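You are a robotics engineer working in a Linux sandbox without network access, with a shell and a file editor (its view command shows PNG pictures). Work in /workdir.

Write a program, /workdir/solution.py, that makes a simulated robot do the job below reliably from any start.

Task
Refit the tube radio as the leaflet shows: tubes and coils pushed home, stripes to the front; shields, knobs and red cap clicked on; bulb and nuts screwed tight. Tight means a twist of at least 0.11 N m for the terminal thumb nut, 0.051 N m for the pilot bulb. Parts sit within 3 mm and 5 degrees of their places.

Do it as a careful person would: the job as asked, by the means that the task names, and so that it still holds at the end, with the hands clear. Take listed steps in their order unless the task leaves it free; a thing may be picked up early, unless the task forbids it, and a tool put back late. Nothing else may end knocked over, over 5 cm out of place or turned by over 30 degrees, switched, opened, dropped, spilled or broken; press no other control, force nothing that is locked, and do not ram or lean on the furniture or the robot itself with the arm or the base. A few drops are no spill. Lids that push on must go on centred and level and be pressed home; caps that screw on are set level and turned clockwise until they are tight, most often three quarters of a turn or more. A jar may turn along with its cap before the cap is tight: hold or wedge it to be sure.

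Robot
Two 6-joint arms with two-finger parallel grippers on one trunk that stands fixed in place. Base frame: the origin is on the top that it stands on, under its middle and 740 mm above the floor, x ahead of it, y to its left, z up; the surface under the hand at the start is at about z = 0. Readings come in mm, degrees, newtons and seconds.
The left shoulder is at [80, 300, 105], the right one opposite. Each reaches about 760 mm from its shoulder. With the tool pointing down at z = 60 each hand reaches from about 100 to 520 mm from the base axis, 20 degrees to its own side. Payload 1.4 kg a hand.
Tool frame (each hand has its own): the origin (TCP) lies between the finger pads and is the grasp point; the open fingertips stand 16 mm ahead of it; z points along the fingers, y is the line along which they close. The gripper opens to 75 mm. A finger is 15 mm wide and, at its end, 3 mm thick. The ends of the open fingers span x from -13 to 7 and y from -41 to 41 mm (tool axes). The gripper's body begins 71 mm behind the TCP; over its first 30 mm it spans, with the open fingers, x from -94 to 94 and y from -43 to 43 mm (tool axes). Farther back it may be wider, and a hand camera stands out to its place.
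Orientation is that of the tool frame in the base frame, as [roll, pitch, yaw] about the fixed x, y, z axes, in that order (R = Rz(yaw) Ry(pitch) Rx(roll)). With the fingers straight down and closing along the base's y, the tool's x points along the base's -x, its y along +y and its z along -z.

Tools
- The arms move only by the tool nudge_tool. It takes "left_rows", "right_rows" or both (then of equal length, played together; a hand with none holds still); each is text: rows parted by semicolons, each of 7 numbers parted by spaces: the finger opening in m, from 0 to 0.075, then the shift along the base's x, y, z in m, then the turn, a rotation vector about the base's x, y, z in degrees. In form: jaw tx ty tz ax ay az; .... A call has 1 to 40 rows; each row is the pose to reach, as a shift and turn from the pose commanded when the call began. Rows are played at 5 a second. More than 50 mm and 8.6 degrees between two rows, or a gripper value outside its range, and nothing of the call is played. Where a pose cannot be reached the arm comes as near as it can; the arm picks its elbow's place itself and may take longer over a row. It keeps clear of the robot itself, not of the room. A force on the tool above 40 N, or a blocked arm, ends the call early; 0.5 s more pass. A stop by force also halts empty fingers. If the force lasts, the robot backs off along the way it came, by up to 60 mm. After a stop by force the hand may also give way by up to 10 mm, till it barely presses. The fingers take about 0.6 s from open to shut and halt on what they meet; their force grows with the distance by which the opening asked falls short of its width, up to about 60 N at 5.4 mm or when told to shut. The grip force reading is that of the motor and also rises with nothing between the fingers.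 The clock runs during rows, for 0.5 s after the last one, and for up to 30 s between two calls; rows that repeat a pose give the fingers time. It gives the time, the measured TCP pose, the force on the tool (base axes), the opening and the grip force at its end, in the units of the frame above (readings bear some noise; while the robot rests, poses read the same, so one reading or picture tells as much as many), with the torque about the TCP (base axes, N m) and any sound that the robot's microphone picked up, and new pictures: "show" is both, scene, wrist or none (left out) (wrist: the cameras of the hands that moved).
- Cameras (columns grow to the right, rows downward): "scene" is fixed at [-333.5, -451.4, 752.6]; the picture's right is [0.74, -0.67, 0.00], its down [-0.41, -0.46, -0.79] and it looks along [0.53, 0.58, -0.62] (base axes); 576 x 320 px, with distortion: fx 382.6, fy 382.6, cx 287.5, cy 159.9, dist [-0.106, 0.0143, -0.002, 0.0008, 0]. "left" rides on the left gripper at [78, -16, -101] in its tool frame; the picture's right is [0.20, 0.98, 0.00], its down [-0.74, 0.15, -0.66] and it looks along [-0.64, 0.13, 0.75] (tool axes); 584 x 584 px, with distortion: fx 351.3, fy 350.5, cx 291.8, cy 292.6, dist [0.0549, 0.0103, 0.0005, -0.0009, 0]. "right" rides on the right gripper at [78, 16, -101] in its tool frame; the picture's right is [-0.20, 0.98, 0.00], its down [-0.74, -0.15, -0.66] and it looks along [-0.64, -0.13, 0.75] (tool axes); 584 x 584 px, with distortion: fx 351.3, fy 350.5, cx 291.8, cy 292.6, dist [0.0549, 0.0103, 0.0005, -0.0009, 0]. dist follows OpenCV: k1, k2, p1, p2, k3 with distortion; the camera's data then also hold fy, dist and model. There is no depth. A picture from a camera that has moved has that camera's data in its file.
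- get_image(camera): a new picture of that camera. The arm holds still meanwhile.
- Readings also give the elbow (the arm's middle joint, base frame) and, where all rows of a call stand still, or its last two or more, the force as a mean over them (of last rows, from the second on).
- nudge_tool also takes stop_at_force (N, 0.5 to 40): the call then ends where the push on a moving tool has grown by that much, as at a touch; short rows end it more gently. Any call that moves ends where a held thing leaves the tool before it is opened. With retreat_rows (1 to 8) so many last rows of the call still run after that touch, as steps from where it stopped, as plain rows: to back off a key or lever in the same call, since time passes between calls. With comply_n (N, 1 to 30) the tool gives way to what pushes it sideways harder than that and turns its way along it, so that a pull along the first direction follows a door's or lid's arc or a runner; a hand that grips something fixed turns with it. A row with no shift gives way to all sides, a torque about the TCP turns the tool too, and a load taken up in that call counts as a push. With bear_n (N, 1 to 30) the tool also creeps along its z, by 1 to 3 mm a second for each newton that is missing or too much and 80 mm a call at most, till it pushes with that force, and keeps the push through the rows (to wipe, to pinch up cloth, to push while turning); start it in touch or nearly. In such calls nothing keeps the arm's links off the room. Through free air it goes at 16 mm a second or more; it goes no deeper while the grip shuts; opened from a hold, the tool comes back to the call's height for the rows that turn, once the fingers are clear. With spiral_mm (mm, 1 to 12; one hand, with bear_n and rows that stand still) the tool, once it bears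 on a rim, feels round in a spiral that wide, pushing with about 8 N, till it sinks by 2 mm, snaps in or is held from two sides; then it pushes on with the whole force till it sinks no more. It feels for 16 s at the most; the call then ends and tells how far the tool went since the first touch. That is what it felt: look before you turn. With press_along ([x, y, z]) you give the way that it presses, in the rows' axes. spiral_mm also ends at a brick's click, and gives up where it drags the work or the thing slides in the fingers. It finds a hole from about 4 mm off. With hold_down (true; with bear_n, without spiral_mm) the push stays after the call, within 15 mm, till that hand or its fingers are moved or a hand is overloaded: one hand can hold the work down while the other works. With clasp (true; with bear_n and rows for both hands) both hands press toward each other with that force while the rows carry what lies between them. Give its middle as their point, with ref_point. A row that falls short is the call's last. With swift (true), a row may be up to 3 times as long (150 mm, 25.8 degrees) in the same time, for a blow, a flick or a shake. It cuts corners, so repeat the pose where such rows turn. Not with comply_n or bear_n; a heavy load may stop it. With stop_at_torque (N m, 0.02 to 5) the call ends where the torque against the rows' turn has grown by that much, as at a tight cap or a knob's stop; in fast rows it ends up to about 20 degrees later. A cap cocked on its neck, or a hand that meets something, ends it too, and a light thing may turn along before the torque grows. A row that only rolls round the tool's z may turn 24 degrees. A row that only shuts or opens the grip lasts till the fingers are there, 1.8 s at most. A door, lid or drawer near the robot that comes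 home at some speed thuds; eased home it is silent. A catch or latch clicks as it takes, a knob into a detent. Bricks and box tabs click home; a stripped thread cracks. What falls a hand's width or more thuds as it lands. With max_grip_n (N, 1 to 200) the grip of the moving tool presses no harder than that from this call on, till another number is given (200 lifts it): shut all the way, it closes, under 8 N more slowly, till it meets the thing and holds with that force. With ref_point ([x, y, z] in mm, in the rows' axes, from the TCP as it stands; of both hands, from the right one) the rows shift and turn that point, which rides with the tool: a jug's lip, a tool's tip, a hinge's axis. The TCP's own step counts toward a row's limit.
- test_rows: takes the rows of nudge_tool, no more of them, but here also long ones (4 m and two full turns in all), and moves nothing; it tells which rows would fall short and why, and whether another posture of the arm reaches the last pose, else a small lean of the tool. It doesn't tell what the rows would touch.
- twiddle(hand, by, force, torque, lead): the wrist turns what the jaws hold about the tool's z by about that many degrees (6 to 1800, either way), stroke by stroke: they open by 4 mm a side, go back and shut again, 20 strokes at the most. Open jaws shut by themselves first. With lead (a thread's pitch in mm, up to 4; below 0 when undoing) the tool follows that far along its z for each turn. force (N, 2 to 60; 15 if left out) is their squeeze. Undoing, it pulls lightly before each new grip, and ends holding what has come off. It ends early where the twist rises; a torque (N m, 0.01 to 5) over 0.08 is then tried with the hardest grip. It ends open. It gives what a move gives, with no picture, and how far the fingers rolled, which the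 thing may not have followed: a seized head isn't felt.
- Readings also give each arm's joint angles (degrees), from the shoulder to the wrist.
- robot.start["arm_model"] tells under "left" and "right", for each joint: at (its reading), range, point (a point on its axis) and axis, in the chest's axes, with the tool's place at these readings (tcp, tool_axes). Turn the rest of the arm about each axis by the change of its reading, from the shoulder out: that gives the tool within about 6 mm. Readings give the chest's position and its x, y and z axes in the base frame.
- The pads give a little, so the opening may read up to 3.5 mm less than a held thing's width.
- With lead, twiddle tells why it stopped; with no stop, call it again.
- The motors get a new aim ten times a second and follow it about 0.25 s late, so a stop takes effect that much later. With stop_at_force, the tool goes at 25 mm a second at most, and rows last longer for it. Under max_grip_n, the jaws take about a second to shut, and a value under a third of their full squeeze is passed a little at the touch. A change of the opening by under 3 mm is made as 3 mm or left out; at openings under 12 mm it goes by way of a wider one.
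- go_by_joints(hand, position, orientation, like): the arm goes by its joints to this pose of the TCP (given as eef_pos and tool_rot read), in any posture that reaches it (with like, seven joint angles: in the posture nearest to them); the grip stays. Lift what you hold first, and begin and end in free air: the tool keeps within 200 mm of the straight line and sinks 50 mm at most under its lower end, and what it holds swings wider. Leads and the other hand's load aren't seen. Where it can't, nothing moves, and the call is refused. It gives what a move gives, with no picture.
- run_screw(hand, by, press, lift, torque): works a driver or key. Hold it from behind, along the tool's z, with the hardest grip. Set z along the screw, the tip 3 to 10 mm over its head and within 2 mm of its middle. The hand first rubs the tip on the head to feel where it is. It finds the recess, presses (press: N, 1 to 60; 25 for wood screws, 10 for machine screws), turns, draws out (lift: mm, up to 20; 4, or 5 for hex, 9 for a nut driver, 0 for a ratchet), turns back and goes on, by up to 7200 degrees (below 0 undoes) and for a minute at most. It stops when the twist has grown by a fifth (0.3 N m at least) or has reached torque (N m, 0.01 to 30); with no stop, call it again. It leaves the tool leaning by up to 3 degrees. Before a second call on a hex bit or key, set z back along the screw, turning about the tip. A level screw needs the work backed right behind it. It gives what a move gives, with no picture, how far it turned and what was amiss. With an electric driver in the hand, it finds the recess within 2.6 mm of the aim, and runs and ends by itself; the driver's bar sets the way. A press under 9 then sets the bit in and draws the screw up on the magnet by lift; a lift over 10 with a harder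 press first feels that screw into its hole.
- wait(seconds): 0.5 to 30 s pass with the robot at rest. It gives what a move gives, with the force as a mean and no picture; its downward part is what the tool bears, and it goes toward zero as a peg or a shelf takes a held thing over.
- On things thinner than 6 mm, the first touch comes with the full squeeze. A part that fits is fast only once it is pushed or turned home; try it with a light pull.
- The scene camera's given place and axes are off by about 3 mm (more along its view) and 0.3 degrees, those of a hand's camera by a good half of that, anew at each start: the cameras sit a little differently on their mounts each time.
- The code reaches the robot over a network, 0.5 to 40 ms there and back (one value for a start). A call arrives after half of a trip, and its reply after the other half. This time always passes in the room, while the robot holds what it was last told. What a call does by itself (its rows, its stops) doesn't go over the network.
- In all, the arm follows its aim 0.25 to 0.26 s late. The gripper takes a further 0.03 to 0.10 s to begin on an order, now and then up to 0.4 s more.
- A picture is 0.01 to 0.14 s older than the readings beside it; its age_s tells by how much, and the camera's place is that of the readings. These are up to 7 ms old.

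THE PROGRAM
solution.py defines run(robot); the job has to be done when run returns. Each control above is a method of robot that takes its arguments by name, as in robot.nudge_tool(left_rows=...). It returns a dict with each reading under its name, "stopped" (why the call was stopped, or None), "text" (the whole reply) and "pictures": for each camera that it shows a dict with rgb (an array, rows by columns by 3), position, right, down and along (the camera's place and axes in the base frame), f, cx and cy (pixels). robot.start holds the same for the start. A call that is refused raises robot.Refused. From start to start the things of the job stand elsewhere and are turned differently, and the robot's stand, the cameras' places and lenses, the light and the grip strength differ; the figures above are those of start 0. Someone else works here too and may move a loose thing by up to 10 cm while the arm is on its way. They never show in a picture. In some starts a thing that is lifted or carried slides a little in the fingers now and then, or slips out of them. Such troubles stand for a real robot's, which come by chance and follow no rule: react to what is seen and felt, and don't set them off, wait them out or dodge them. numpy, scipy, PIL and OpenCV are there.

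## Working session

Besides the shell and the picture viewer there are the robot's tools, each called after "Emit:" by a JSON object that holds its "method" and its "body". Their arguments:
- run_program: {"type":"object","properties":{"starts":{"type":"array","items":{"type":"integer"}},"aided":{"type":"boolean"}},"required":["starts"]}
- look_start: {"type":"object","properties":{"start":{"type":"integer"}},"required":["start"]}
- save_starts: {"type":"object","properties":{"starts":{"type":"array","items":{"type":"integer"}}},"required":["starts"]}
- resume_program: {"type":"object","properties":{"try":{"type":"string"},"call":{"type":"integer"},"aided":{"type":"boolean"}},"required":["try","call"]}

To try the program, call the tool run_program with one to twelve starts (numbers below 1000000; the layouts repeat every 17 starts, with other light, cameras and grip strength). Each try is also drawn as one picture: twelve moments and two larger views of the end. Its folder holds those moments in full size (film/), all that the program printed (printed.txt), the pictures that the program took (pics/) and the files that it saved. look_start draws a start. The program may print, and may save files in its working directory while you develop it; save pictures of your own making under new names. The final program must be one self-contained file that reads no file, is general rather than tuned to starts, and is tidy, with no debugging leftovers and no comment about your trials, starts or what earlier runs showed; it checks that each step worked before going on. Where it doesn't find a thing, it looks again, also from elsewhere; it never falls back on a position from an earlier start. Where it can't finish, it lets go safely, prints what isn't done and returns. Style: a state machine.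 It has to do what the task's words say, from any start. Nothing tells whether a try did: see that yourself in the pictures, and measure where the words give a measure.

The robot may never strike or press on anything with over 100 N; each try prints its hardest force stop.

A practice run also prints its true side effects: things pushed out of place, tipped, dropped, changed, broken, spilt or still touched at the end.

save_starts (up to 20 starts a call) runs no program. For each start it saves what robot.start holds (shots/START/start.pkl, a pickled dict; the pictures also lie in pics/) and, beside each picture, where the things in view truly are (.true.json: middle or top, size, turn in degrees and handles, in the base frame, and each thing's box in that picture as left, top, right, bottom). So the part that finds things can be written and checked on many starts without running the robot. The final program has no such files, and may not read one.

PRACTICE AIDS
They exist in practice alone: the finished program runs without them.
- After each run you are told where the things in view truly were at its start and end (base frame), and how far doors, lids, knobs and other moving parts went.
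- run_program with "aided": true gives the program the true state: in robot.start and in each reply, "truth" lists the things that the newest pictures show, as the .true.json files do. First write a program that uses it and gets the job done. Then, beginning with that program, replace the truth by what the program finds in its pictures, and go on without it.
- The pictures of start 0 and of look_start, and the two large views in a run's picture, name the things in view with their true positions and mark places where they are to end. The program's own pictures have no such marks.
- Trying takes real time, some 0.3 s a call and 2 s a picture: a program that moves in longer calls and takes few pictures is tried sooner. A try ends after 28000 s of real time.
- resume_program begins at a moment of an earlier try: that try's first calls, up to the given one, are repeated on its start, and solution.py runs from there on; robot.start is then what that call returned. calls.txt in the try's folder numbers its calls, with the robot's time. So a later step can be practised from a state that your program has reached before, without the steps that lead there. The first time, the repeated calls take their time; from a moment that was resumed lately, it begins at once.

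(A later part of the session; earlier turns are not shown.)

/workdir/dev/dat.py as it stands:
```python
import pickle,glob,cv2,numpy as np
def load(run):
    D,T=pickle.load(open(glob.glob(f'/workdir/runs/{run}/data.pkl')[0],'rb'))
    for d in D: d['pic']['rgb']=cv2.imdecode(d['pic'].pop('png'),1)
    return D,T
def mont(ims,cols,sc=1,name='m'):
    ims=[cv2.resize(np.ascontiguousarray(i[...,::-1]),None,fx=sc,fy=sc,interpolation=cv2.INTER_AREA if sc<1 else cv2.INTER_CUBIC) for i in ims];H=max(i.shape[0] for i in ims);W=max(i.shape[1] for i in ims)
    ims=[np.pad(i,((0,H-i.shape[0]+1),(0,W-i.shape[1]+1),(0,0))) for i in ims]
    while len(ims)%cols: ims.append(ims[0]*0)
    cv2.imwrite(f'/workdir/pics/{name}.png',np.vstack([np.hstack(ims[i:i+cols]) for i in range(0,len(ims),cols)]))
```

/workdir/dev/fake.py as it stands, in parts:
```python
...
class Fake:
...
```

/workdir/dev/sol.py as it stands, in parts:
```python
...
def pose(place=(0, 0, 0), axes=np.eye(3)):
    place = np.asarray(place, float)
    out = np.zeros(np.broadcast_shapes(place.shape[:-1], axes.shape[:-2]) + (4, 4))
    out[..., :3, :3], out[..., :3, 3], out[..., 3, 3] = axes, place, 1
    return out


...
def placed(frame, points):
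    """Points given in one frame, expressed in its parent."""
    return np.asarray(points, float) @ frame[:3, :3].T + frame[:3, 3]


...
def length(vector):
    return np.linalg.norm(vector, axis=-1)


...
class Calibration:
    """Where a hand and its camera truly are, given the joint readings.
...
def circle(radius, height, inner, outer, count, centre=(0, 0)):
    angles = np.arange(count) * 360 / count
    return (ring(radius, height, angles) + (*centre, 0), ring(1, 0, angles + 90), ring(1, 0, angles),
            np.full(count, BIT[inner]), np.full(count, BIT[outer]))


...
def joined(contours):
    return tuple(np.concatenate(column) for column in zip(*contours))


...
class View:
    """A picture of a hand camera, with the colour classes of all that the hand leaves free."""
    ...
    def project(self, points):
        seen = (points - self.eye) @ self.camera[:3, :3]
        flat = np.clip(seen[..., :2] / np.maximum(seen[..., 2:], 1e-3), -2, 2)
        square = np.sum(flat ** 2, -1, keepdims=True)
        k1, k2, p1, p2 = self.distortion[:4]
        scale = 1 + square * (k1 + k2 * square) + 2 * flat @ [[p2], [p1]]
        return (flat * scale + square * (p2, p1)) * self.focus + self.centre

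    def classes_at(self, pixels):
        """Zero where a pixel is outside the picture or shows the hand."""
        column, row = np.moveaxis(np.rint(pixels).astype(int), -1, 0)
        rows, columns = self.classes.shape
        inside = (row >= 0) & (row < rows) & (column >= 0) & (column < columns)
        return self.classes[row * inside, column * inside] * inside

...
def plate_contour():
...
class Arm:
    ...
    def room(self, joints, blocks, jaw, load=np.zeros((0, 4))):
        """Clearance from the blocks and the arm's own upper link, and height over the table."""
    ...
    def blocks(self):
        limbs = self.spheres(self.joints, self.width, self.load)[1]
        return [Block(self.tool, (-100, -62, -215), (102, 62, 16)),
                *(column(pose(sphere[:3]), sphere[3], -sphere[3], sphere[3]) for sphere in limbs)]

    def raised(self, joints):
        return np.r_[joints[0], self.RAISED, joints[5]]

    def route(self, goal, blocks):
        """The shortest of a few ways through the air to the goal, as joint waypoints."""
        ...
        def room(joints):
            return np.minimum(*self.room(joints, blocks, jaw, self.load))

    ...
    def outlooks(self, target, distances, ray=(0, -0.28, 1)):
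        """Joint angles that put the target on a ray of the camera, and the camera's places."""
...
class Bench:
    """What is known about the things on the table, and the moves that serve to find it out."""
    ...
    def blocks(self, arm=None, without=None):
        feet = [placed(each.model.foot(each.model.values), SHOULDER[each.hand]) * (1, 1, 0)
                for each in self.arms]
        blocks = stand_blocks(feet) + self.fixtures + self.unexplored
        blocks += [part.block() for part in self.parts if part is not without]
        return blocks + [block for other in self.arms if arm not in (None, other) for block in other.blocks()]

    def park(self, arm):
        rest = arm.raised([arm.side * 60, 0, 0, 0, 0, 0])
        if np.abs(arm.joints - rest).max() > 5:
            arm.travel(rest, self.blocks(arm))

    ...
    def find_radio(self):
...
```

Emit:
{"method": "run_program", "body": {"starts": [17,18,19,20,21,22,23,24,25], "aided": true}}

```text
start 17: the program crashed; ended at 60 s after 36 calls; force stops 0; side effects: none; picture: runs/014_start17/film.png
truly, at the start (base frame, mm): terminal thumb nut middle [93.0, 448.0, 7.0], turned -171.0 degrees; terminal thumb nut middle [416.0, 471.0, 7.0], turned -54.0 degrees; pilot bulb middle [412.0, -244.0, 8.0], turned -96.0 degrees; red bulb cap middle [462.0, -179.0, 14.0], turned -116.0 degrees; small knob middle [72.0, -97.0, 10.0], turned -164.0 degrees; large knob middle [98.0, 82.0, 10.0], turned 169.0 degrees; small knob middle [261.0, -80.0, 10.0], turned 44.0 degrees; red coil middle [360.0, -46.0, 41.0], turned -102.0 degrees; yellow coil middle [347.0, -105.0, 41.0], turned -102.0 degrees; blue coil middle [373.0, 12.0, 41.0], turned -102.0 degrees; slim tube middle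 [327.0, 654.0, 50.0], turned -65.0 degrees; slim tube middle [357.0, 591.0, 50.0], turned -65.0 degrees; tube shield middle [472.0, -14.0, 20.0], turned 95.0 degrees; tube shield middle [159.0, -67.0, 20.0], turned -108.0 degrees; power tube middle [376.0, 716.0, 62.0], turned -65.0 degrees; power tube middle [435.0, 589.0, 62.0], turned -65.0 degrees
truly, at the end (base frame, mm): terminal thumb nut middle [416.0, 471.0, 7.0], turned -54.0 degrees; pilot bulb middle [412.0, -244.0, 8.0], turned -96.0 degrees; red bulb cap middle [462.0, -179.0, 14.0], turned -116.0 degrees; small knob middle [72.0, -97.0, 10.0], turned -164.0 degrees; large knob middle [98.0, 82.0, 10.0], turned 169.0 degrees; small knob middle [261.0, -80.0, 10.0], turned 44.0 degrees; red coil middle [360.0, -46.0, 41.0], turned -102.0 degrees; yellow coil middle [347.0, -105.0, 41.0], turned -102.0 degrees; blue coil middle [373.0, 12.0, 41.0], turned -102.0 degrees; slim tube middle [327.0, 654.0, 50.0], turned -65.0 degrees; slim tube middle [357.0, 591.0, 50.0], turned -65.0 degrees; tube shield middle [472.0, -14.0, 20.0], turned 95.0 degrees; tube shield middle [159.0, -67.0, 20.0], turned -108.0 degrees; power tube middle [376.0, 716.0, 62.0], turned -65.0 degrees; power tube middle [435.0, 589.0, 62.0], turned -65.0 degrees; rectifier tube middle [405.0, 653.0, 63.0], turned -65.0 degrees
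Traceback (most recent call last):
  File "solution.py", line 1160, in run
    TAG[0] = 'plate'; b.calibrate(a); pr(a.hand, len(a.model.sightings), NV, a.model.values)
                      ~~~~~~~~~~~^^^
  File "solution.py", line 1004, in calibrate
    self.go(arm, best)
    ~~~~~~~^^^^^^^^^^^
  File "solution.py", line 964, in go
    arm.travel(np.asarray(joints, float), self.blocks(arm, without))
    ~~~~~~~~~~^^^^^^^^^^^^^^^^^^^^^^^^^^^^^^^^^^^^^^^^^^^^^^^^^^^^^^
  File "solution.py", line 880, in travel
    for end in self.route(goal, blocks):
               ~~~~~~~~~~^^^^^^^^^^^^^^
  File "solution.py", line 856, in route
    raise Trouble('there is no free way for the arm')
<run_path>.Trouble: there is no free way for the arm

start 18: the program ran to its end; ended at 174 s after 107 calls; force stops 0; side effects: none; picture: runs/014_start18/film.png
truly, at the start (base frame, mm): terminal thumb nut middle [542.0, 453.0, 7.0], turned 67.0 degrees; terminal thumb nut middle [83.0, 487.0, 7.0], turned -76.0 degrees; pilot bulb middle [235.0, -122.0, 8.0], turned 73.0 degrees; red bulb cap middle [344.0, -388.0, 14.0], turned 7.0 degrees; small knob middle [131.0, -220.0, 10.0], turned 20.0 degrees; large knob middle [422.0, 15.0, 10.0], turned -144.0 degrees; small knob middle [282.0, -182.0, 10.0], turned 164.0 degrees; red coil middle [359.0, -177.0, 41.0], turned -91.0 degrees; yellow coil middle [480.0, -286.0, 17.0], turned -89.0 degrees; blue coil middle [360.0, -117.0, 41.0], turned -91.0 degrees; slim tube middle [279.0, 474.0, 50.0], turned -97.0 degrees; slim tube middle [270.0, 405.0, 50.0], turned -97.0 degrees; tube shield middle [99.0, -10.0, 20.0], turned 110.0 degrees; tube shield middle [104.0, 129.0, 20.0], turned -37.0 degrees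; power tube middle [352.0, 501.0, 62.0], turned -97.0 degrees; power tube middle [336.0, 362.0, 62.0], turned -97.0 degrees
truly, at the end (base frame, mm): terminal thumb nut middle [542.0, 453.0, 7.0], turned 67.0 degrees; pilot bulb middle [235.0, -122.0, 8.0], turned 73.0 degrees; red bulb cap middle [344.0, -388.0, 14.0], turned 7.0 degrees; small knob middle [131.0, -220.0, 10.0], turned 20.0 degrees; large knob middle [422.0, 15.0, 10.0], turned -144.0 degrees; small knob middle [282.0, -182.0, 10.0], turned 164.0 degrees; red coil middle [359.0, -177.0, 41.0], turned -91.0 degrees; yellow coil middle [480.0, -286.0, 17.0], turned -89.0 degrees; blue coil middle [360.0, -117.0, 41.0], turned -91.0 degrees; slim tube middle [279.0, 474.0, 50.0], turned -97.0 degrees; slim tube middle [270.0, 405.0, 50.0], turned -97.0 degrees; tube shield middle [99.0, -10.0, 20.0], turned 110.0 degrees; tube shield middle [104.0, 129.0, 20.0], turned -37.0 degrees; power tube middle [352.0, 501.0, 62.0], turned -97.0 degrees; power tube middle [336.0, 362.0, 62.0], turned -97.0 degrees; rectifier tube middle [344.0, 431.0, 63.0], turned -97.0 degrees
174.2 5.156994155

start 19: the program ran to its end; ended at 174 s after 105 calls; force stops 0; side effects: none; picture: runs/014_start19/film.png
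truly, at the start (base frame, mm): terminal thumb nut middle [477.0, 236.0, 7.0], turned 56.0 degrees; terminal thumb nut middle [389.0, 397.0, 7.0], turned 157.0 degrees; pilot bulb middle [238.0, -128.0, 8.0], turned 66.0 degrees; small knob middle [486.0, -13.0, 10.0], turned -76.0 degrees; large knob middle [165.0, 292.0, 10.0], turned 95.0 degrees; small knob middle [450.0, -372.0, 10.0], turned -17.0 degrees; red coil middle [415.0, -150.0, 41.0], turned -90.0 degrees; yellow coil middle [492.0, -253.0, 17.0], turned -90.0 degrees; blue coil middle [415.0, -90.0, 41.0], turned -90.0 degrees; slim tube middle [242.0, 449.0, 50.0], turned -79.0 degrees; tube shield middle [303.0, -204.0, 20.0], turned -55.0 degrees; tube shield middle [331.0, -97.0, 20.0], turned 133.0 degrees; power tube middle [317.0, 428.0, 62.0], turned -79.0 degrees; rectifier tube middle [304.0, 496.0, 63.0], turned -79.0 degrees; coil holder middle [415.0, -175.0, 10.0], turned -90.0 degrees; radio chassis middle [325.0, 160.0, 53.0], turned -90.0 degrees
truly, at the end (base frame, mm): terminal thumb nut middle [477.0, 236.0, 7.0], turned 56.0 degrees; terminal thumb nut middle [389.0, 397.0, 7.0], turned 157.0 degrees; red bulb cap middle [211.0, -249.0, 14.0], turned -78.0 degrees; small knob middle [486.0, -13.0, 10.0], turned -76.0 degrees; large knob middle [165.0, 292.0, 10.0], turned 95.0 degrees; red coil middle [415.0, -150.0, 41.0], turned -90.0 degrees; blue coil middle [415.0, -90.0, 41.0], turned -90.0 degrees; slim tube middle [228.0, 517.0, 50.0], turned -79.0 degrees; slim tube middle [242.0, 449.0, 50.0], turned -79.0 degrees; tube shield middle [303.0, -204.0, 20.0], turned -55.0 degrees; power tube middle [290.0, 565.0, 62.0], turned -79.0 degrees; power tube middle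 [317.0, 428.0, 62.0], turned -79.0 degrees; rectifier tube middle [304.0, 496.0, 63.0], turned -79.0 degrees; radio chassis middle [325.0, 160.0, 53.0], turned -90.0 degrees; tube holder middle [269.0, 490.0, 10.0], turned -79.0 degrees
174.1 5.098185808

start 20: the program crashed; ended at 152 s after 90 calls; force stops 0; side effects: none; picture: runs/014_start20/film.png
truly, at the start (base frame, mm): terminal thumb nut middle [386.0, 469.0, 7.0], turned -74.0 degrees; terminal thumb nut middle [223.0, 423.0, 7.0], turned -162.0 degrees; red bulb cap middle [125.0, -34.0, 14.0], turned 8.0 degrees; small knob middle [257.0, -518.0, 10.0], turned 48.0 degrees; large knob middle [268.0, -431.0, 10.0], turned -162.0 degrees; small knob middle [272.0, -275.0, 10.0], turned 0.0 degrees; red coil middle [380.0, -327.0, 41.0], turned -93.0 degrees; yellow coil middle [376.0, -387.0, 41.0], turned -93.0 degrees; blue coil middle [383.0, -267.0, 41.0], turned -93.0 degrees; slim tube middle [390.0, 306.0, 50.0], turned -88.0 degrees; slim tube middle [393.0, 236.0, 50.0], turned -88.0 degrees; tube shield middle [529.0, -436.0, 20.0], turned -133.0 degrees; tube shield middle [162.0, -195.0, 20.0], turned 95.0 degrees; power tube middle [459.0, 344.0, 62.0], turned -88.0 degrees; power tube middle [465.0, 204.0, 62.0], turned -88.0 degrees; rectifier tube middle [462.0, 274.0, 63.0], turned -88.0 degrees
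truly, at the end (base frame, mm): terminal thumb nut middle [386.0, 469.0, 7.0], turned -74.0 degrees; terminal thumb nut middle [223.0, 423.0, 7.0], turned -162.0 degrees; red bulb cap middle [125.0, -34.0, 14.0], turned 8.0 degrees; small knob middle [257.0, -518.0, 10.0], turned 48.0 degrees; large knob middle [268.0, -431.0, 10.0], turned -162.0 degrees; small knob middle [272.0, -275.0, 10.0], turned 0.0 degrees; red coil middle [380.0, -327.0, 41.0], turned -93.0 degrees; yellow coil middle [376.0, -387.0, 41.0], turned -93.0 degrees; blue coil middle [383.0, -267.0, 41.0], turned -93.0 degrees; slim tube middle [393.0, 236.0, 50.0], turned -88.0 degrees; tube shield middle [529.0, -436.0, 20.0], turned -133.0 degrees; tube shield middle [162.0, -195.0, 20.0], turned 95.0 degrees; power tube middle [459.0, 344.0, 62.0], turned -88.0 degrees; power tube middle [465.0, 204.0, 62.0], turned -88.0 degrees; rectifier tube middle [462.0, 274.0, 63.0], turned -88.0 degrees; pencil middle [613.0, 576.0, 89.0], turned -29.0 degrees
Traceback (most recent call last):
  File "solution.py", line 1161, in run
    TAG[0] = 'survey'; list(b.overview(a))
                       ~~~~^^^^^^^^^^^^^^^
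  File "solution.py", line 1018, in overview
    self.go(arm, joints[free][np.argmin(costs[free])])
    ~~~~~~~^^^^^^^^^^^^^^^^^^^^^^^^^^^^^^^^^^^^^^^^^^^
  File "solution.py", line 964, in go
    arm.travel(np.asarray(joints, float), self.blocks(arm, without))
    ~~~~~~~~~~^^^^^^^^^^^^^^^^^^^^^^^^^^^^^^^^^^^^^^^^^^^^^^^^^^^^^^
  File "solution.py", line 889, in travel
    self.play(aims, swift=not len(self.load))
    ~~~~~~~~~^^^^^^^^^^^^^^^^^^^^^^^^^^^^^^^^
  File "solution.py", line 874, in play
    raise Trouble(self.reply['stopped'])
<run_path>.Trouble: stopped in row 8 (left hand): the arm was blocked (forearm on something outside); the commanded pose is now the measured one

start 21: the program crashed; ended at 54 s after 32 calls; force stops 0; side effects: none; picture: runs/014_start21/film.png
truly, at the start (base frame, mm): terminal thumb nut middle [31.0, 127.0, 7.0], turned 20.0 degrees; terminal thumb nut middle [476.0, 214.0, 7.0], turned -30.0 degrees; red bulb cap middle [421.0, -600.0, 14.0], turned -2.0 degrees; small knob middle [296.0, -460.0, 10.0], turned 44.0 degrees; large knob middle [476.0, -171.0, 10.0], turned 106.0 degrees; small knob middle [479.0, -533.0, 10.0], turned -151.0 degrees; red coil middle [378.0, -370.0, 41.0], turned -90.0 degrees; yellow coil middle [377.0, -430.0, 41.0], turned -90.0 degrees; blue coil middle [378.0, -310.0, 41.0], turned -90.0 degrees; slim tube middle [319.0, 341.0, 50.0], turned -120.0 degrees; slim tube middle [284.0, 281.0, 50.0], turned -120.0 degrees; tube shield middle [481.0, -282.0, 20.0], turned 96.0 degrees; tube shield middle [189.0, -363.0, 20.0], turned 41.0 degrees; power tube middle [397.0, 336.0, 62.0], turned -120.0 degrees; power tube middle [326.0, 215.0, 62.0], turned -120.0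 degrees; rectifier tube middle [362.0, 276.0, 63.0], turned -120.0 degrees
truly, at the end (base frame, mm): terminal thumb nut middle [31.0, 127.0, 7.0], turned 20.0 degrees; terminal thumb nut middle [476.0, 214.0, 7.0], turned -30.0 degrees; pilot bulb middle [227.0, -436.0, 8.0], turned -150.0 degrees; red bulb cap middle [421.0, -600.0, 14.0], turned -2.0 degrees; small knob middle [296.0, -460.0, 10.0], turned 44.0 degrees; large knob middle [476.0, -171.0, 10.0], turned 106.0 degrees; small knob middle [479.0, -533.0, 10.0], turned -151.0 degrees; red coil middle [378.0, -370.0, 41.0], turned -90.0 degrees; yellow coil middle [377.0, -430.0, 41.0], turned -90.0 degrees; blue coil middle [378.0, -310.0, 41.0], turned -90.0 degrees; slim tube middle [319.0, 341.0, 50.0], turned -120.0 degrees; slim tube middle [284.0, 281.0, 50.0], turned -120.0 degrees; tube shield middle [481.0, -282.0, 20.0], turned 96.0 degrees; tube shield middle [189.0, -363.0, 20.0], turned 41.0 degrees; power tube middle [397.0, 336.0, 62.0], turned -120.0 degrees; power tube middle [326.0, 215.0, 62.0], turned -120.0 degrees
Traceback (most recent call last):
  File "solution.py", line 1160, in run
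    TAG[0] = 'plate'; b.calibrate(a); pr(a.hand, len(a.model.sightings), NV, a.model.values)
                      ~~~~~~~~~~~^^^
  File "solution.py", line 1004, in calibrate
    self.go(arm, best)
    ~~~~~~~^^^^^^^^^^^
  File "solution.py", line 964, in go
    arm.travel(np.asarray(joints, float), self.blocks(arm, without))
    ~~~~~~~~~~^^^^^^^^^^^^^^^^^^^^^^^^^^^^^^^^^^^^^^^^^^^^^^^^^^^^^^
  File "solution.py", line 880, in travel
    for end in self.route(goal, blocks):
               ~~~~~~~~~~^^^^^^^^^^^^^^
  File "solution.py", line 856, in route
    raise Trouble('there is no free way for the arm')
<run_path>.Trouble: there is no free way for the arm

start 22: the program ran to its end; ended at 175 s after 107 calls; force stops 0; side effects: none; picture: runs/014_start22/film.png
truly, at the start (base frame, mm): terminal thumb nut middle [469.0, 424.0, 7.0], turned -109.0 degrees; terminal thumb nut middle [460.0, 318.0, 7.0], turned 124.0 degrees; red bulb cap middle [155.0, -35.0, 14.0], turned -33.0 degrees; small knob middle [420.0, -255.0, 10.0], turned -84.0 degrees; large knob middle [114.0, -108.0, 10.0], turned 9.0 degrees; small knob middle [254.0, -236.0, 10.0], turned -92.0 degrees; red coil middle [436.0, -40.0, 41.0], turned -75.0 degrees; yellow coil middle [451.0, -98.0, 41.0], turned -75.0 degrees; slim tube middle [299.0, 601.0, 50.0], turned -58.0 degrees; slim tube middle [336.0, 541.0, 50.0], turned -58.0 degrees; tube shield middle [485.0, 185.0, 20.0], turned -85.0 degrees; tube shield middle [284.0, -130.0, 20.0], turned 83.0 degrees; power tube middle [341.0, 667.0, 62.0], turned -58.0 degrees; power tube middle [414.0, 548.0, 62.0], turned -58.0 degrees; rectifier tube middle [377.0, 608.0, 63.0], turned -58.0 degrees; radio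 chassis middle [325.0, 260.0, 53.0], turned -90.0 degrees
truly, at the end (base frame, mm): terminal thumb nut middle [469.0, 424.0, 7.0], turned -109.0 degrees; red bulb cap middle [155.0, -35.0, 14.0], turned -33.0 degrees; large knob middle [114.0, -108.0, 10.0], turned 9.0 degrees; red coil middle [436.0, -40.0, 41.0], turned -75.0 degrees; yellow coil middle [451.0, -98.0, 41.0], turned -75.0 degrees; blue coil middle [421.0, 18.0, 41.0], turned -75.0 degrees; slim tube middle [299.0, 601.0, 50.0], turned -58.0 degrees; slim tube middle [336.0, 541.0, 50.0], turned -58.0 degrees; tube shield middle [485.0, 185.0, 20.0], turned -85.0 degrees; power tube middle [341.0, 667.0, 62.0], turned -58.0 degrees; power tube middle [414.0, 548.0, 62.0], turned -58.0 degrees; rectifier tube middle [377.0, 608.0, 63.0], turned -58.0 degrees; radio chassis middle [325.0, 260.0, 53.0], turned -90.0 degrees; coil holder middle [442.0, -64.0, 10.0], turned -75.0 degrees
175.0 5.09620342

start 23: the program crashed; ended at 100 s after 62 calls; force stops 0; side effects: none; picture: runs/014_start23/film.png
truly, at the start (base frame, mm): terminal thumb nut middle [125.0, -2.0, 7.0], turned 57.0 degrees; terminal thumb nut middle [105.0, -86.0, 7.0], turned -3.0 degrees; red bulb cap middle [313.0, -588.0, 14.0], turned 89.0 degrees; small knob middle [262.0, -463.0, 10.0], turned -3.0 degrees; large knob middle [65.0, -484.0, 10.0], turned -91.0 degrees; small knob middle [596.0, -543.0, 10.0], turned -163.0 degrees; red coil middle [415.0, -550.0, 41.0], turned -90.0 degrees; yellow coil middle [415.0, -610.0, 41.0], turned -90.0 degrees; blue coil middle [415.0, -490.0, 41.0], turned -90.0 degrees; slim tube middle [339.0, 130.0, 50.0], turned -84.0 degrees; slim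 tube middle [347.0, 61.0, 50.0], turned -84.0 degrees; tube shield middle [149.0, -736.0, 20.0], turned 153.0 degrees; tube shield middle [373.0, -789.0, 20.0], turned 68.0 degrees; power tube middle [405.0, 173.0, 62.0], turned -84.0 degrees; power tube middle [420.0, 33.0, 62.0], turned -84.0 degrees; rectifier tube middle [413.0, 103.0, 63.0], turned -84.0 degrees
truly, at the end (base frame, mm): terminal thumb nut middle [125.0, -2.0, 7.0], turned 57.0 degrees; terminal thumb nut middle [105.0, -86.0, 7.0], turned -3.0 degrees; small knob middle [262.0, -463.0, 10.0], turned -3.0 degrees; small knob middle [596.0, -543.0, 10.0], turned -163.0 degrees; red coil middle [415.0, -550.0, 41.0], turned -90.0 degrees; yellow coil middle [415.0, -610.0, 41.0], turned -90.0 degrees; blue coil middle [415.0, -490.0, 41.0], turned -90.0 degrees; slim tube middle [339.0, 130.0, 50.0], turned -84.0 degrees; slim tube middle [347.0, 61.0, 50.0], turned -84.0 degrees; tube shield middle [149.0, -736.0, 20.0], turned 153.0 degrees; tube shield middle [373.0, -789.0, 20.0], turned 68.0 degrees; power tube middle [405.0, 173.0, 62.0], turned -84.0 degrees; power tube middle [420.0, 33.0, 62.0], turned -84.0 degrees; rectifier tube middle [413.0, 103.0, 63.0], turned -84.0 degrees; radio chassis middle [325.0, -240.0, 53.0], turned -90.0 degrees; tube holder middle [378.0, 99.0, 10.0], turned -84.0 degrees
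Traceback (most recent call last):
  File "solution.py", line 1160, in run
    TAG[0] = 'plate'; b.calibrate(a); pr(a.hand, len(a.model.sightings), NV, a.model.values)
                      ~~~~~~~~~~~^^^
  File "solution.py", line 1007, in calibrate
    raise Trouble(f'the {arm.hand} camera cannot make out the plate')
<run_path>.Trouble: the left camera cannot make out the plate

start 24: the program crashed; ended at 37 s after 22 calls; force stops 0; side effects: none; picture: runs/014_start24/film.png
truly, at the start (base frame, mm): terminal thumb nut middle [228.0, 301.0, 7.0], turned 7.0 degrees; terminal thumb nut middle [147.0, 119.0, 7.0], turned -71.0 degrees; pilot bulb middle [346.0, -472.0, 8.0], turned -62.0 degrees; red bulb cap middle [475.0, -138.0, 14.0], turned 12.0 degrees; small knob middle [290.0, -473.0, 10.0], turned -33.0 degrees; large knob middle [171.0, -376.0, 10.0], turned 62.0 degrees; small knob middle [315.0, -557.0, 10.0], turned 170.0 degrees; red coil middle [465.0, -349.0, 41.0], turned -103.0 degrees; yellow coil middle [452.0, -408.0, 41.0], turned -103.0 degrees; blue coil middle [479.0, -291.0, 41.0], turned -103.0 degrees; slim tube middle [302.0, 311.0, 50.0], turned -91.0 degrees; tube shield middle [168.0, -503.0, 20.0], turned 128.0 degrees; tube shield middle [144.0, -123.0, 20.0], turned 79.0 degrees; power tube middle [373.0, 346.0, 62.0], turned -91.0 degrees; power tube middle [371.0, 206.0, 62.0], turned -91.0 degrees; rectifier tube middle [372.0, 276.0, 63.0], turned -91.0 degrees
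truly, at the end (base frame, mm): terminal thumb nut middle [228.0, 301.0, 7.0], turned 7.0 degrees; terminal thumb nut middle [147.0, 119.0, 7.0], turned -71.0 degrees; pilot bulb middle [346.0, -472.0, 8.0], turned -62.0 degrees; red bulb cap middle [475.0, -138.0, 14.0], turned 12.0 degrees; large knob middle [171.0, -376.0, 10.0], turned 62.0 degrees; small knob middle [315.0, -557.0, 10.0], turned 170.0 degrees; red coil middle [465.0, -349.0, 41.0], turned -103.0 degrees; yellow coil middle [452.0, -408.0, 41.0], turned -103.0 degrees; blue coil middle [479.0, -291.0, 41.0], turned -103.0 degrees; slim tube middle [301.0, 241.0, 50.0], turned -91.0 degrees; tube shield middle [144.0, -123.0, 20.0], turned 79.0 degrees; power tube middle [371.0, 206.0, 62.0], turned -91.0 degrees; radio chassis middle [325.0, -40.0, 53.0], turned -90.0 degrees; coil holder middle [460.0, -374.0, 10.0], turned -103.0 degrees; tube holder middle [337.0, 276.0, 10.0], turned -91.0 degrees; leaflet middle [616.0, 22.0, 133.0], turned -92.0 degrees
Traceback (most recent call last):
  File "solution.py", line 1160, in run
    TAG[0] = 'plate'; b.calibrate(a); pr(a.hand, len(a.model.sightings), NV, a.model.values)
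                      ~~~~~~~~~~~^^^
  File "solution.py", line 1004, in calibrate
    self.go(arm, best)
    ~~~~~~~^^^^^^^^^^^
  File "solution.py", line 964, in go
    arm.travel(np.asarray(joints, float), self.blocks(arm, without))
    ~~~~~~~~~~^^^^^^^^^^^^^^^^^^^^^^^^^^^^^^^^^^^^^^^^^^^^^^^^^^^^^^
  File "solution.py", line 880, in travel
    for end in self.route(goal, blocks):
               ~~~~~~~~~~^^^^^^^^^^^^^^
  File "solution.py", line 856, in route
    raise Trouble('there is no free way for the arm')
<run_path>.Trouble: there is no free way for the arm

start 25: the program ran to its end; ended at 175 s after 105 calls; force stops 0; side effects: none; picture: runs/014_start25/film.png
truly, at the start (base frame, mm): terminal thumb nut middle [515.0, 435.0, 7.0], turned -120.0 degrees; pilot bulb middle [228.0, -333.0, 8.0], turned 147.0 degrees; red bulb cap middle [229.0, -175.0, 14.0], turned -43.0 degrees; small knob middle [426.0, -227.0, 10.0], turned 178.0 degrees; large knob middle [293.0, -412.0, 10.0], turned -77.0 degrees; small knob middle [498.0, -224.0, 10.0], turned 19.0 degrees; red coil middle [324.0, -160.0, 41.0], turned -74.0 degrees; yellow coil middle [340.0, -217.0, 41.0], turned -74.0 degrees; blue coil middle [307.0, -102.0, 41.0], turned -74.0 degrees; slim tube middle [310.0, 513.0, 50.0], turned -95.0 degrees; slim tube middle [304.0, 443.0, 50.0], turned -95.0 degrees; tube shield middle [121.0, -133.0, 20.0], turned 17.0 degrees; tube shield middle [475.0, -102.0, 20.0], turned 86.0 degrees; power tube middle [383.0, 541.0, 62.0], turned -95.0 degrees; power tube middle [370.0, 402.0, 62.0], turned -95.0 degrees; rectifier tube middle [377.0, 471.0, 63.0], turned -95.0 degrees
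truly, at the end (base frame, mm): terminal thumb nut middle [515.0, 435.0, 7.0], turned -120.0 degrees; pilot bulb middle [228.0, -333.0, 8.0], turned 147.0 degrees; small knob middle [426.0, -227.0, 10.0], turned 178.0 degrees; large knob middle [293.0, -412.0, 10.0], turned -77.0 degrees; small knob middle [498.0, -224.0, 10.0], turned 19.0 degrees; red coil middle [324.0, -160.0, 41.0], turned -74.0 degrees; yellow coil middle [340.0, -217.0, 41.0], turned -74.0 degrees; blue coil middle [307.0, -102.0, 41.0], turned -74.0 degrees; slim tube middle [310.0, 513.0, 50.0], turned -95.0 degrees; slim tube middle [304.0, 443.0, 50.0], turned -95.0 degrees; tube shield middle [121.0, -133.0, 20.0], turned 17.0 degrees; tube shield middle [475.0, -102.0, 20.0], turned 86.0 degrees; power tube middle [383.0, 541.0, 62.0], turned -95.0 degrees; rectifier tube middle [377.0, 471.0, 63.0], turned -95.0 degrees; radio chassis middle [325.0, 160.0, 53.0], turned -90.0 degrees; coil holder middle [330.0, -184.0, 10.0], turned -74.0 degrees
175.3 5.05838435
```

```bash
cd /workdir; cat >> dev/dat.py <<'E'
def views(run,rgb=True):
    f=open(glob.glob(f'/workdir/runs/{run}/views.pkl')[0],'rb');D=[]
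    try:
        while 1: D.append(pickle.load(f))
    except (EOFError,pickle.UnpicklingError): pass
    if rgb:
        for d in D: d['pic']['rgb']=cv2.imdecode(d['pic'].pop('png'),1)
    return D
E
cd dev; python3 -c "
from dat import *
np.set_printoptions(precision=0,suppress=True)
D=views('014_start20')
for d in D[-4:]: print(d['tag'],d['hand'],d['joints'])
for s in (17,21,23,24):
    D=views(f'014_start{s}');print(s,[(d['hand'][0],d['joints']) for d in D[-2:]],len(D))
"; cd ..; tail -2 runs/014_start20/calls.txt | cut -c1-900; cat runs/014_start23/log.txt; ls runs/014_start20 runs/014_start20/film
```

```text
survey left [-65.  29. -23. -10.  27. -84.]
survey left [-41.  10.  -4. -19.  32. -80.]
survey left [ 35.  18. -16. -15. -29.  85.]
survey left [ 52.  29. -29. -11. -12.  98.]
17 [('r', array([ 55.,  34., -38., -17.,  14.,  97.])), ('r', array([ 70.,  41., -52., -11., -15., -26.]))] 15
21 [('r', array([ 39., -41.,  48., -52.,   3., -87.])), ('r', array([  71.,    9.,   -2.,  -20.,  -30., -112.]))] 13
23 [('r', array([  1., -13.,  25.,  -7.,  28., -58.])), ('r', array([ 47., -16.,  27.,  -9.,  29., -64.]))] 28
24 [('r', array([ 12.,  19.,  -5., -10.,  41., -65.])), ('r', array([ 66., -41.,  50., -45., -32.,  83.]))] 8
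89 149.7 s nudge_tool
90 151.7 s nudge_tool
[[   1.   -0.    0.  336.]
 [   0.    1.    0. -212.]
 [   0.    0.    1.   50.]
 [   0.    0.    0.    1.]]
right 12 [18] [26.  29.6 -4.9  0.1 -1.1  0.6  0.6 -0.6  4.2 -2.7 -2.6  0.   0.1  0.5  0.7  0.1  0.1  0.   0.2  0.4 -2.2 -1.3  0.1 -0.1  0.1]
runs/014_start20:
calls.txt
film
film.png
log.txt
pics
printed.txt
solution.py
views.pkl

runs/014_start20/film:
00_0s.png
01_13s.png
02_25s.png
03_37s.png
04_51s.png
05_63s.png
06_80s.png
07_94s.png
08_110s.png
09_123s.png
10_136s.png
11_152s.png
```

View /workdir/runs/014_start20/film.png

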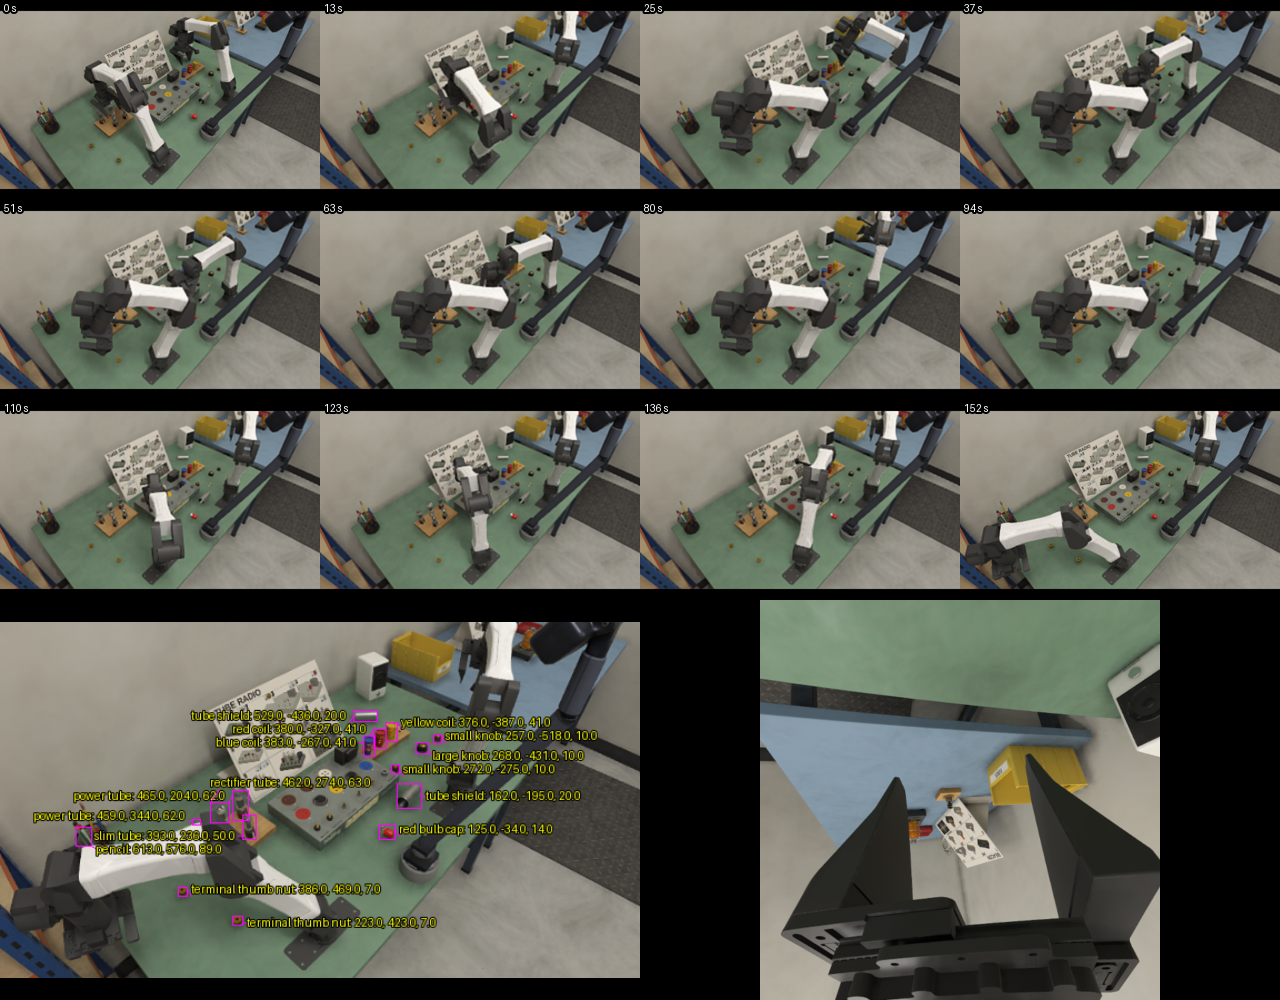

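```bash
cd /workdir/dev; cat > t6.py <<'E'
from sol import *
from dat import *
import os,time,sys
np.set_printoptions(precision=1,suppress=True,linewidth=190)
def loadv(run,final=True,keep=None):
    D=views(run,False);M={}
    V=[]
    for i,d in enumerate(D):
        if keep and not keep(i,d): continue
        h=d['hand'];last=[x for x in D if x['hand']==h][-1];m=Calibration(h,d['mount']);m.values=(last if final else d)['values']
        d['pic']['rgb']=cv2.imdecode(d['pic'].pop('png'),1)
        v=View(d['pic'],m,d['joints'],d['width'],last['gains']);v.tag=d['tag'];v.truth=d['truth'];v.gains=last['gains'];v.number=i;v.clock=d['clock'];V.append(v)
    return V
def mosaic(V,step=2.5,x=(-250,800),y=(-1100,1100),z=0):
    X,Y=np.mgrid[x[1]:x[0]:-step,y[1]:y[0]:-step];P=np.dstack([X,Y,X*0+z]);out=np.zeros(X.shape+(3,),np.uint8);best=np.full(X.shape,1e9)
    for v in V:
        p=v.project(P);d=length(P-v.eye)/v.eye[2];ok=(v.classes_at(p)>0)&(d<best)
        out[ok]=np.clip(cv2.remap(v.rgb,np.float32(p),None,1)*v.gains,0,255)[ok];best[ok]=d[ok]
    return out
E
python3 -c "
from t6 import *
ims=[]
for s in (20,22):
    V=loadv(f'014_start{s}');m=mosaic(V,3.5)
    for y in range(-1000,1001,100): cv2.putText(m,str(y//100),(int((1100-y)/3.5),12),0,.35,(255,255,0));m[::6,int((1100-y)/3.5)]=255
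    for x in range(-200,800,100): m[int((800-x)/3.5),::6]=255
    ims.append(m)
for s in (20,22):
    ims.append(cv2.imread(sorted(glob.glob(f'/workdir/runs/014_start{s}/film/*'))[7])[...,::-1])
mont(ims,2)"
```

```text
(no output)
```

View /workdir/pics/m.png

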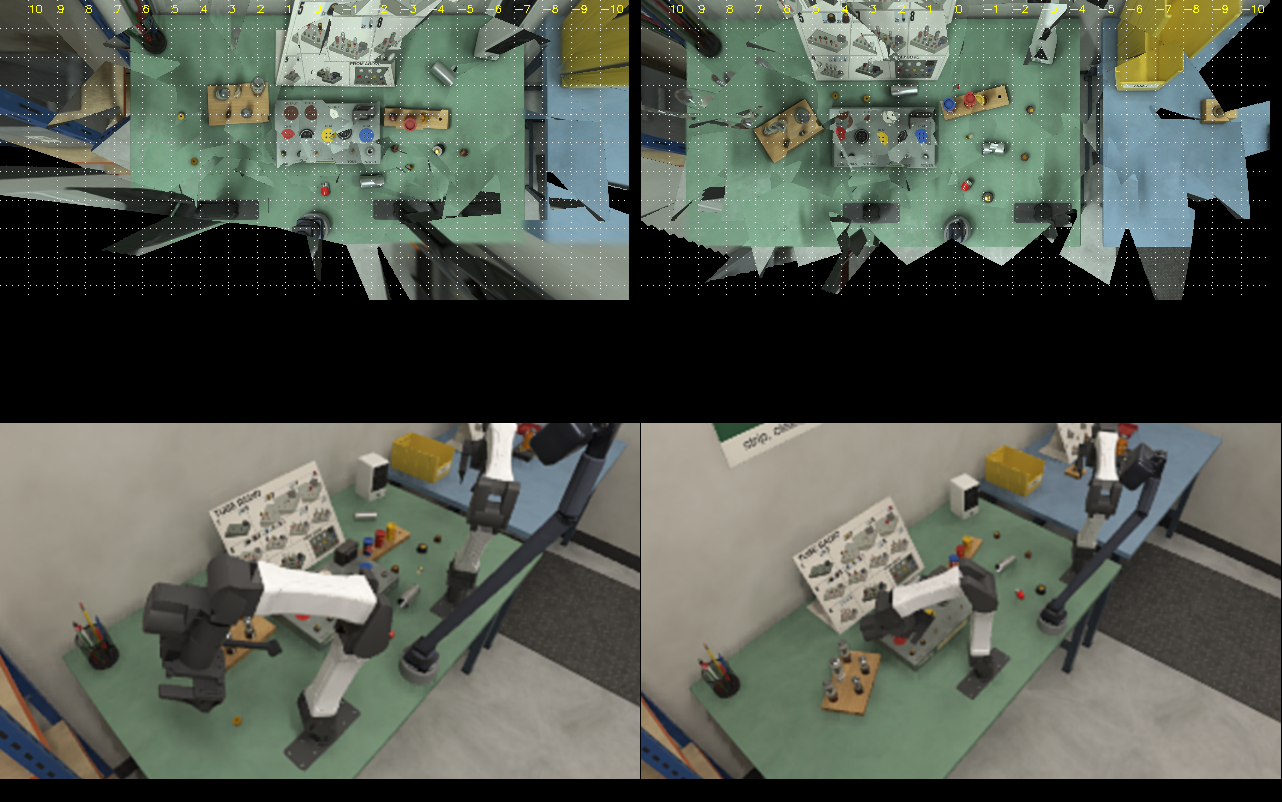

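```bash
cd /workdir/dev; grep -h -E "right|left" ../runs/014_start{18,19,20,22,25}/log.txt | cut -c1-90; grep -h -E "^ ?\[" ../runs/014_start{18,19,20,22,25}/log.txt | awk '{print $NF}' | tr '\n' ' '; python3 -c "
from t6 import *
V=loadv('014_start23',keep=lambda i,d:i>=18)
C=pose((336,-212,50));ims=[]
for v in V:
    im=v.rgb.copy()
    for p in v.project(placed(C,plate_contour()[0])): cv2.circle(im,tuple(np.int32(p).tolist()),1,(0,255,255),-1)
    ims.append(im);print(v.joints,v.eye)
print(v.model.values)
mont(ims,5,.45)"
```

```text
right 12 [18] [22.2 -8.8 -4.3  0.1 -0.7 -0.1  0.1 -0.5  2.8  0.3  3.1  0.   0.   0.4  0.6 
left 12 [40] [ 27.2 -11.   -5.2   0.1  -1.3   0.    0.2   0.1   3.5  -0.1  -0.7   0.    0.
right 12 [18] [-16.4 -22.7   0.9   0.1  -1.2   0.3   0.1   0.6  -1.3  -0.9   0.7   0.    0
left 12 [39] [ -9.1 -29.8  -3.   -0.1  -1.7  -0.8   0.9  -0.3   1.3   3.5  -2.    0.    0.
right 12 [18] [ 7.7 -9.1 -0.9 -0.1 -0.9 -0.4  0.2 -0.3 -0.5  2.3 -1.9  0.   0.   0.3  0.7 
left 12 [37] [19.2 -2.3 -5.2  0.1 -1.   0.2  0.2 -0.5  2.4 -1.7 -2.2  0.   0.   0.4  0.8  
right 12 [18] [ 1.9 -3.3 -1.  -0.2 -0.7  0.2 -0.1  0.1  0.9 -0.5  2.2  0.   0.   0.3  0.8 
left 12 [40] [ 1.7 -4.7 -3.1 -0.  -1.1  0.2  0.4 -0.3  1.   0.2  1.3  0.   0.1  0.3  0.4  
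right 12 [18] [13.  10.  -0.1 -0.2 -1.  -0.4  0.3  0.1  0.7  1.5 -0.   0.   0.   0.3  0.6 
left 12 [39] [12.1 16.1 -1.7  0.  -1.5  0.2  0.8  0.   0.1 -1.   3.7  0.   0.1  0.3  0.7  
288.] 100.] 50.] 1.]] 312.] 136.] 50.] 1.]] 336.] -44.] 50.] 1.]] 324.] 256.] 50.] 1.]] 336.] 172.] 50.] 1.]] [ 19.7  12.9  -8.6 -18.5  34.4 -78.8] [351.6 -22.9 335.2]
[ -9.6  16.5 -13.4 -16.   34.  -76.7] [ 447.4 -188.4  336. ]
[-39.2  20.7 -19.5 -14.1  33.7 -76. ] [ 452.6 -389.7  335.7]
[-66.5  25.8 -27.5 -11.8  33.2 -76.7] [ 365.5 -565.5  335.5]
[-93.   29.  -33.2 -10.6  33.2 -78.3] [ 203.8 -676.   336.3]
[-112.5  -10.     5.3   -6.8   17.8  -82.7] [ 120.5 -539.2  334.3]
[-85.9 -26.8  20.9  -8.2  25.3 -64.7] [ 225.8 -382.6  329.6]
[-46.5  -6.8  20.   -6.8  26.1 -55.6] [ 297.3 -308.2  288.9]
[  0.6 -12.7  25.2  -6.7  27.5 -57.8] [ 234.6 -137.3  289.4]
[ 46.9 -16.2  27.4  -8.8  29.2 -64.3] [ 89.7 -63.8 289.5]
[26.  29.6 -4.9  0.1 -1.1  0.6  0.6 -0.6  4.2 -2.7 -2.6  0.   0.1  0.5  0.7  0.1  0.1  0.   0.2  0.4 -2.2 -1.3  0.1 -0.1  0.1]
```

View /workdir/pics/m.png

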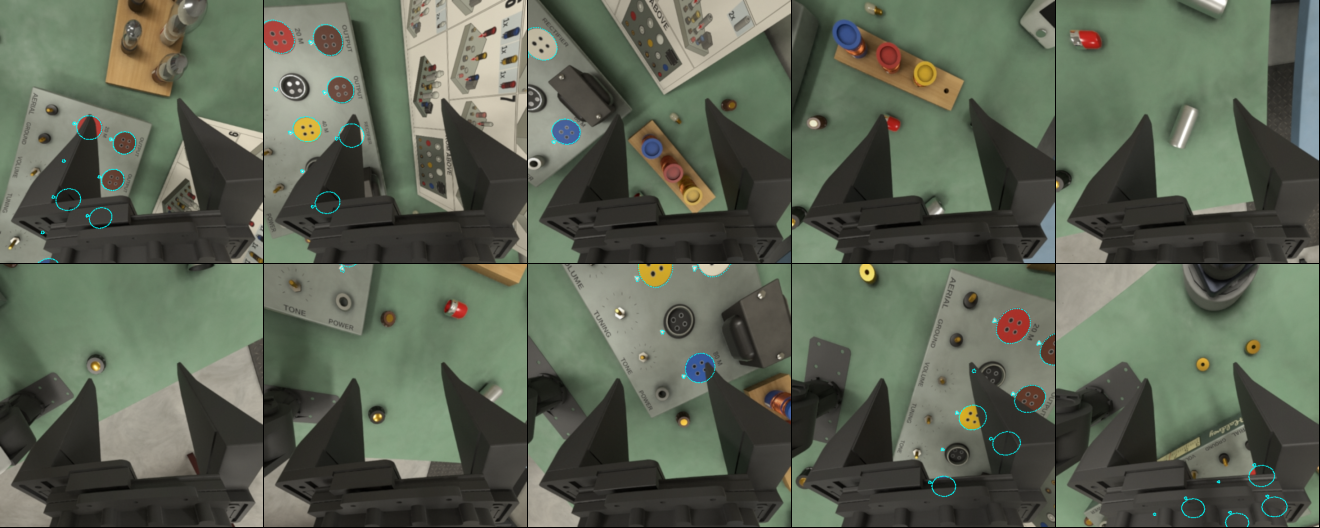

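```bash
cd /workdir/dev; cat > p2.py <<'E'
from sol import *
import fake
np.set_printoptions(precision=0,suppress=True,linewidth=190)
import sol
for C,J0 in (((336,-212,50),None),((324,256,50),(70,41,-52,-11,-15,-26)),((336,-44,50),(66,-41,50,-45,-32,83))):
    b=Bench(fake.Fake(6));sol.find_chassis=lambda v:pose(C);b.find_radio();L,R=b.arms
    a=R if J0 else L
    b.park(L);b.park(R)
    joints,eyes=joined([a.outlooks(placed(b.chassis,(10,y,0)),(200,270)) for y in (-70,0,70)]);joints=joints[eyes[:,2]>190];r=a.room(joints,b.blocks(a),75)[0];print(len(joints),(r>18).sum())
    if J0:
        a.joints=np.array(J0,float);n=0
        for j in joints[r>18][::25]:
            try:a.route(j,b.blocks(a))
            except Trouble: n+=1;jj=j
        print('fail',n,len(joints[r>18][::25]))
        for e in (a.joints,)+((jj,) if n else ()):
            P=np.linspace(e,a.raised(e),10);print(e,a.room(P,b.blocks(a),75)[0],a.room(P,[],75)[0])
E
python3 p2.py
```

```text
541 140
416 98
fail 0 4
[ 70.  41. -52. -11. -15. -26.] [25. 25. 20.  3. -2. 10. 23. 13. 19. 25.] [25. 25. 25. 25. 25. 25. 25. 25. 25. 25.]
1207 401
fail 0 17
[ 66. -41.  50. -45. -32.  83.] [18. 21. 24. 25. 25. 25. 25. 25. 25. 25.] [25. 25. 25. 25. 25. 25. 25. 25. 25. 25.]
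```

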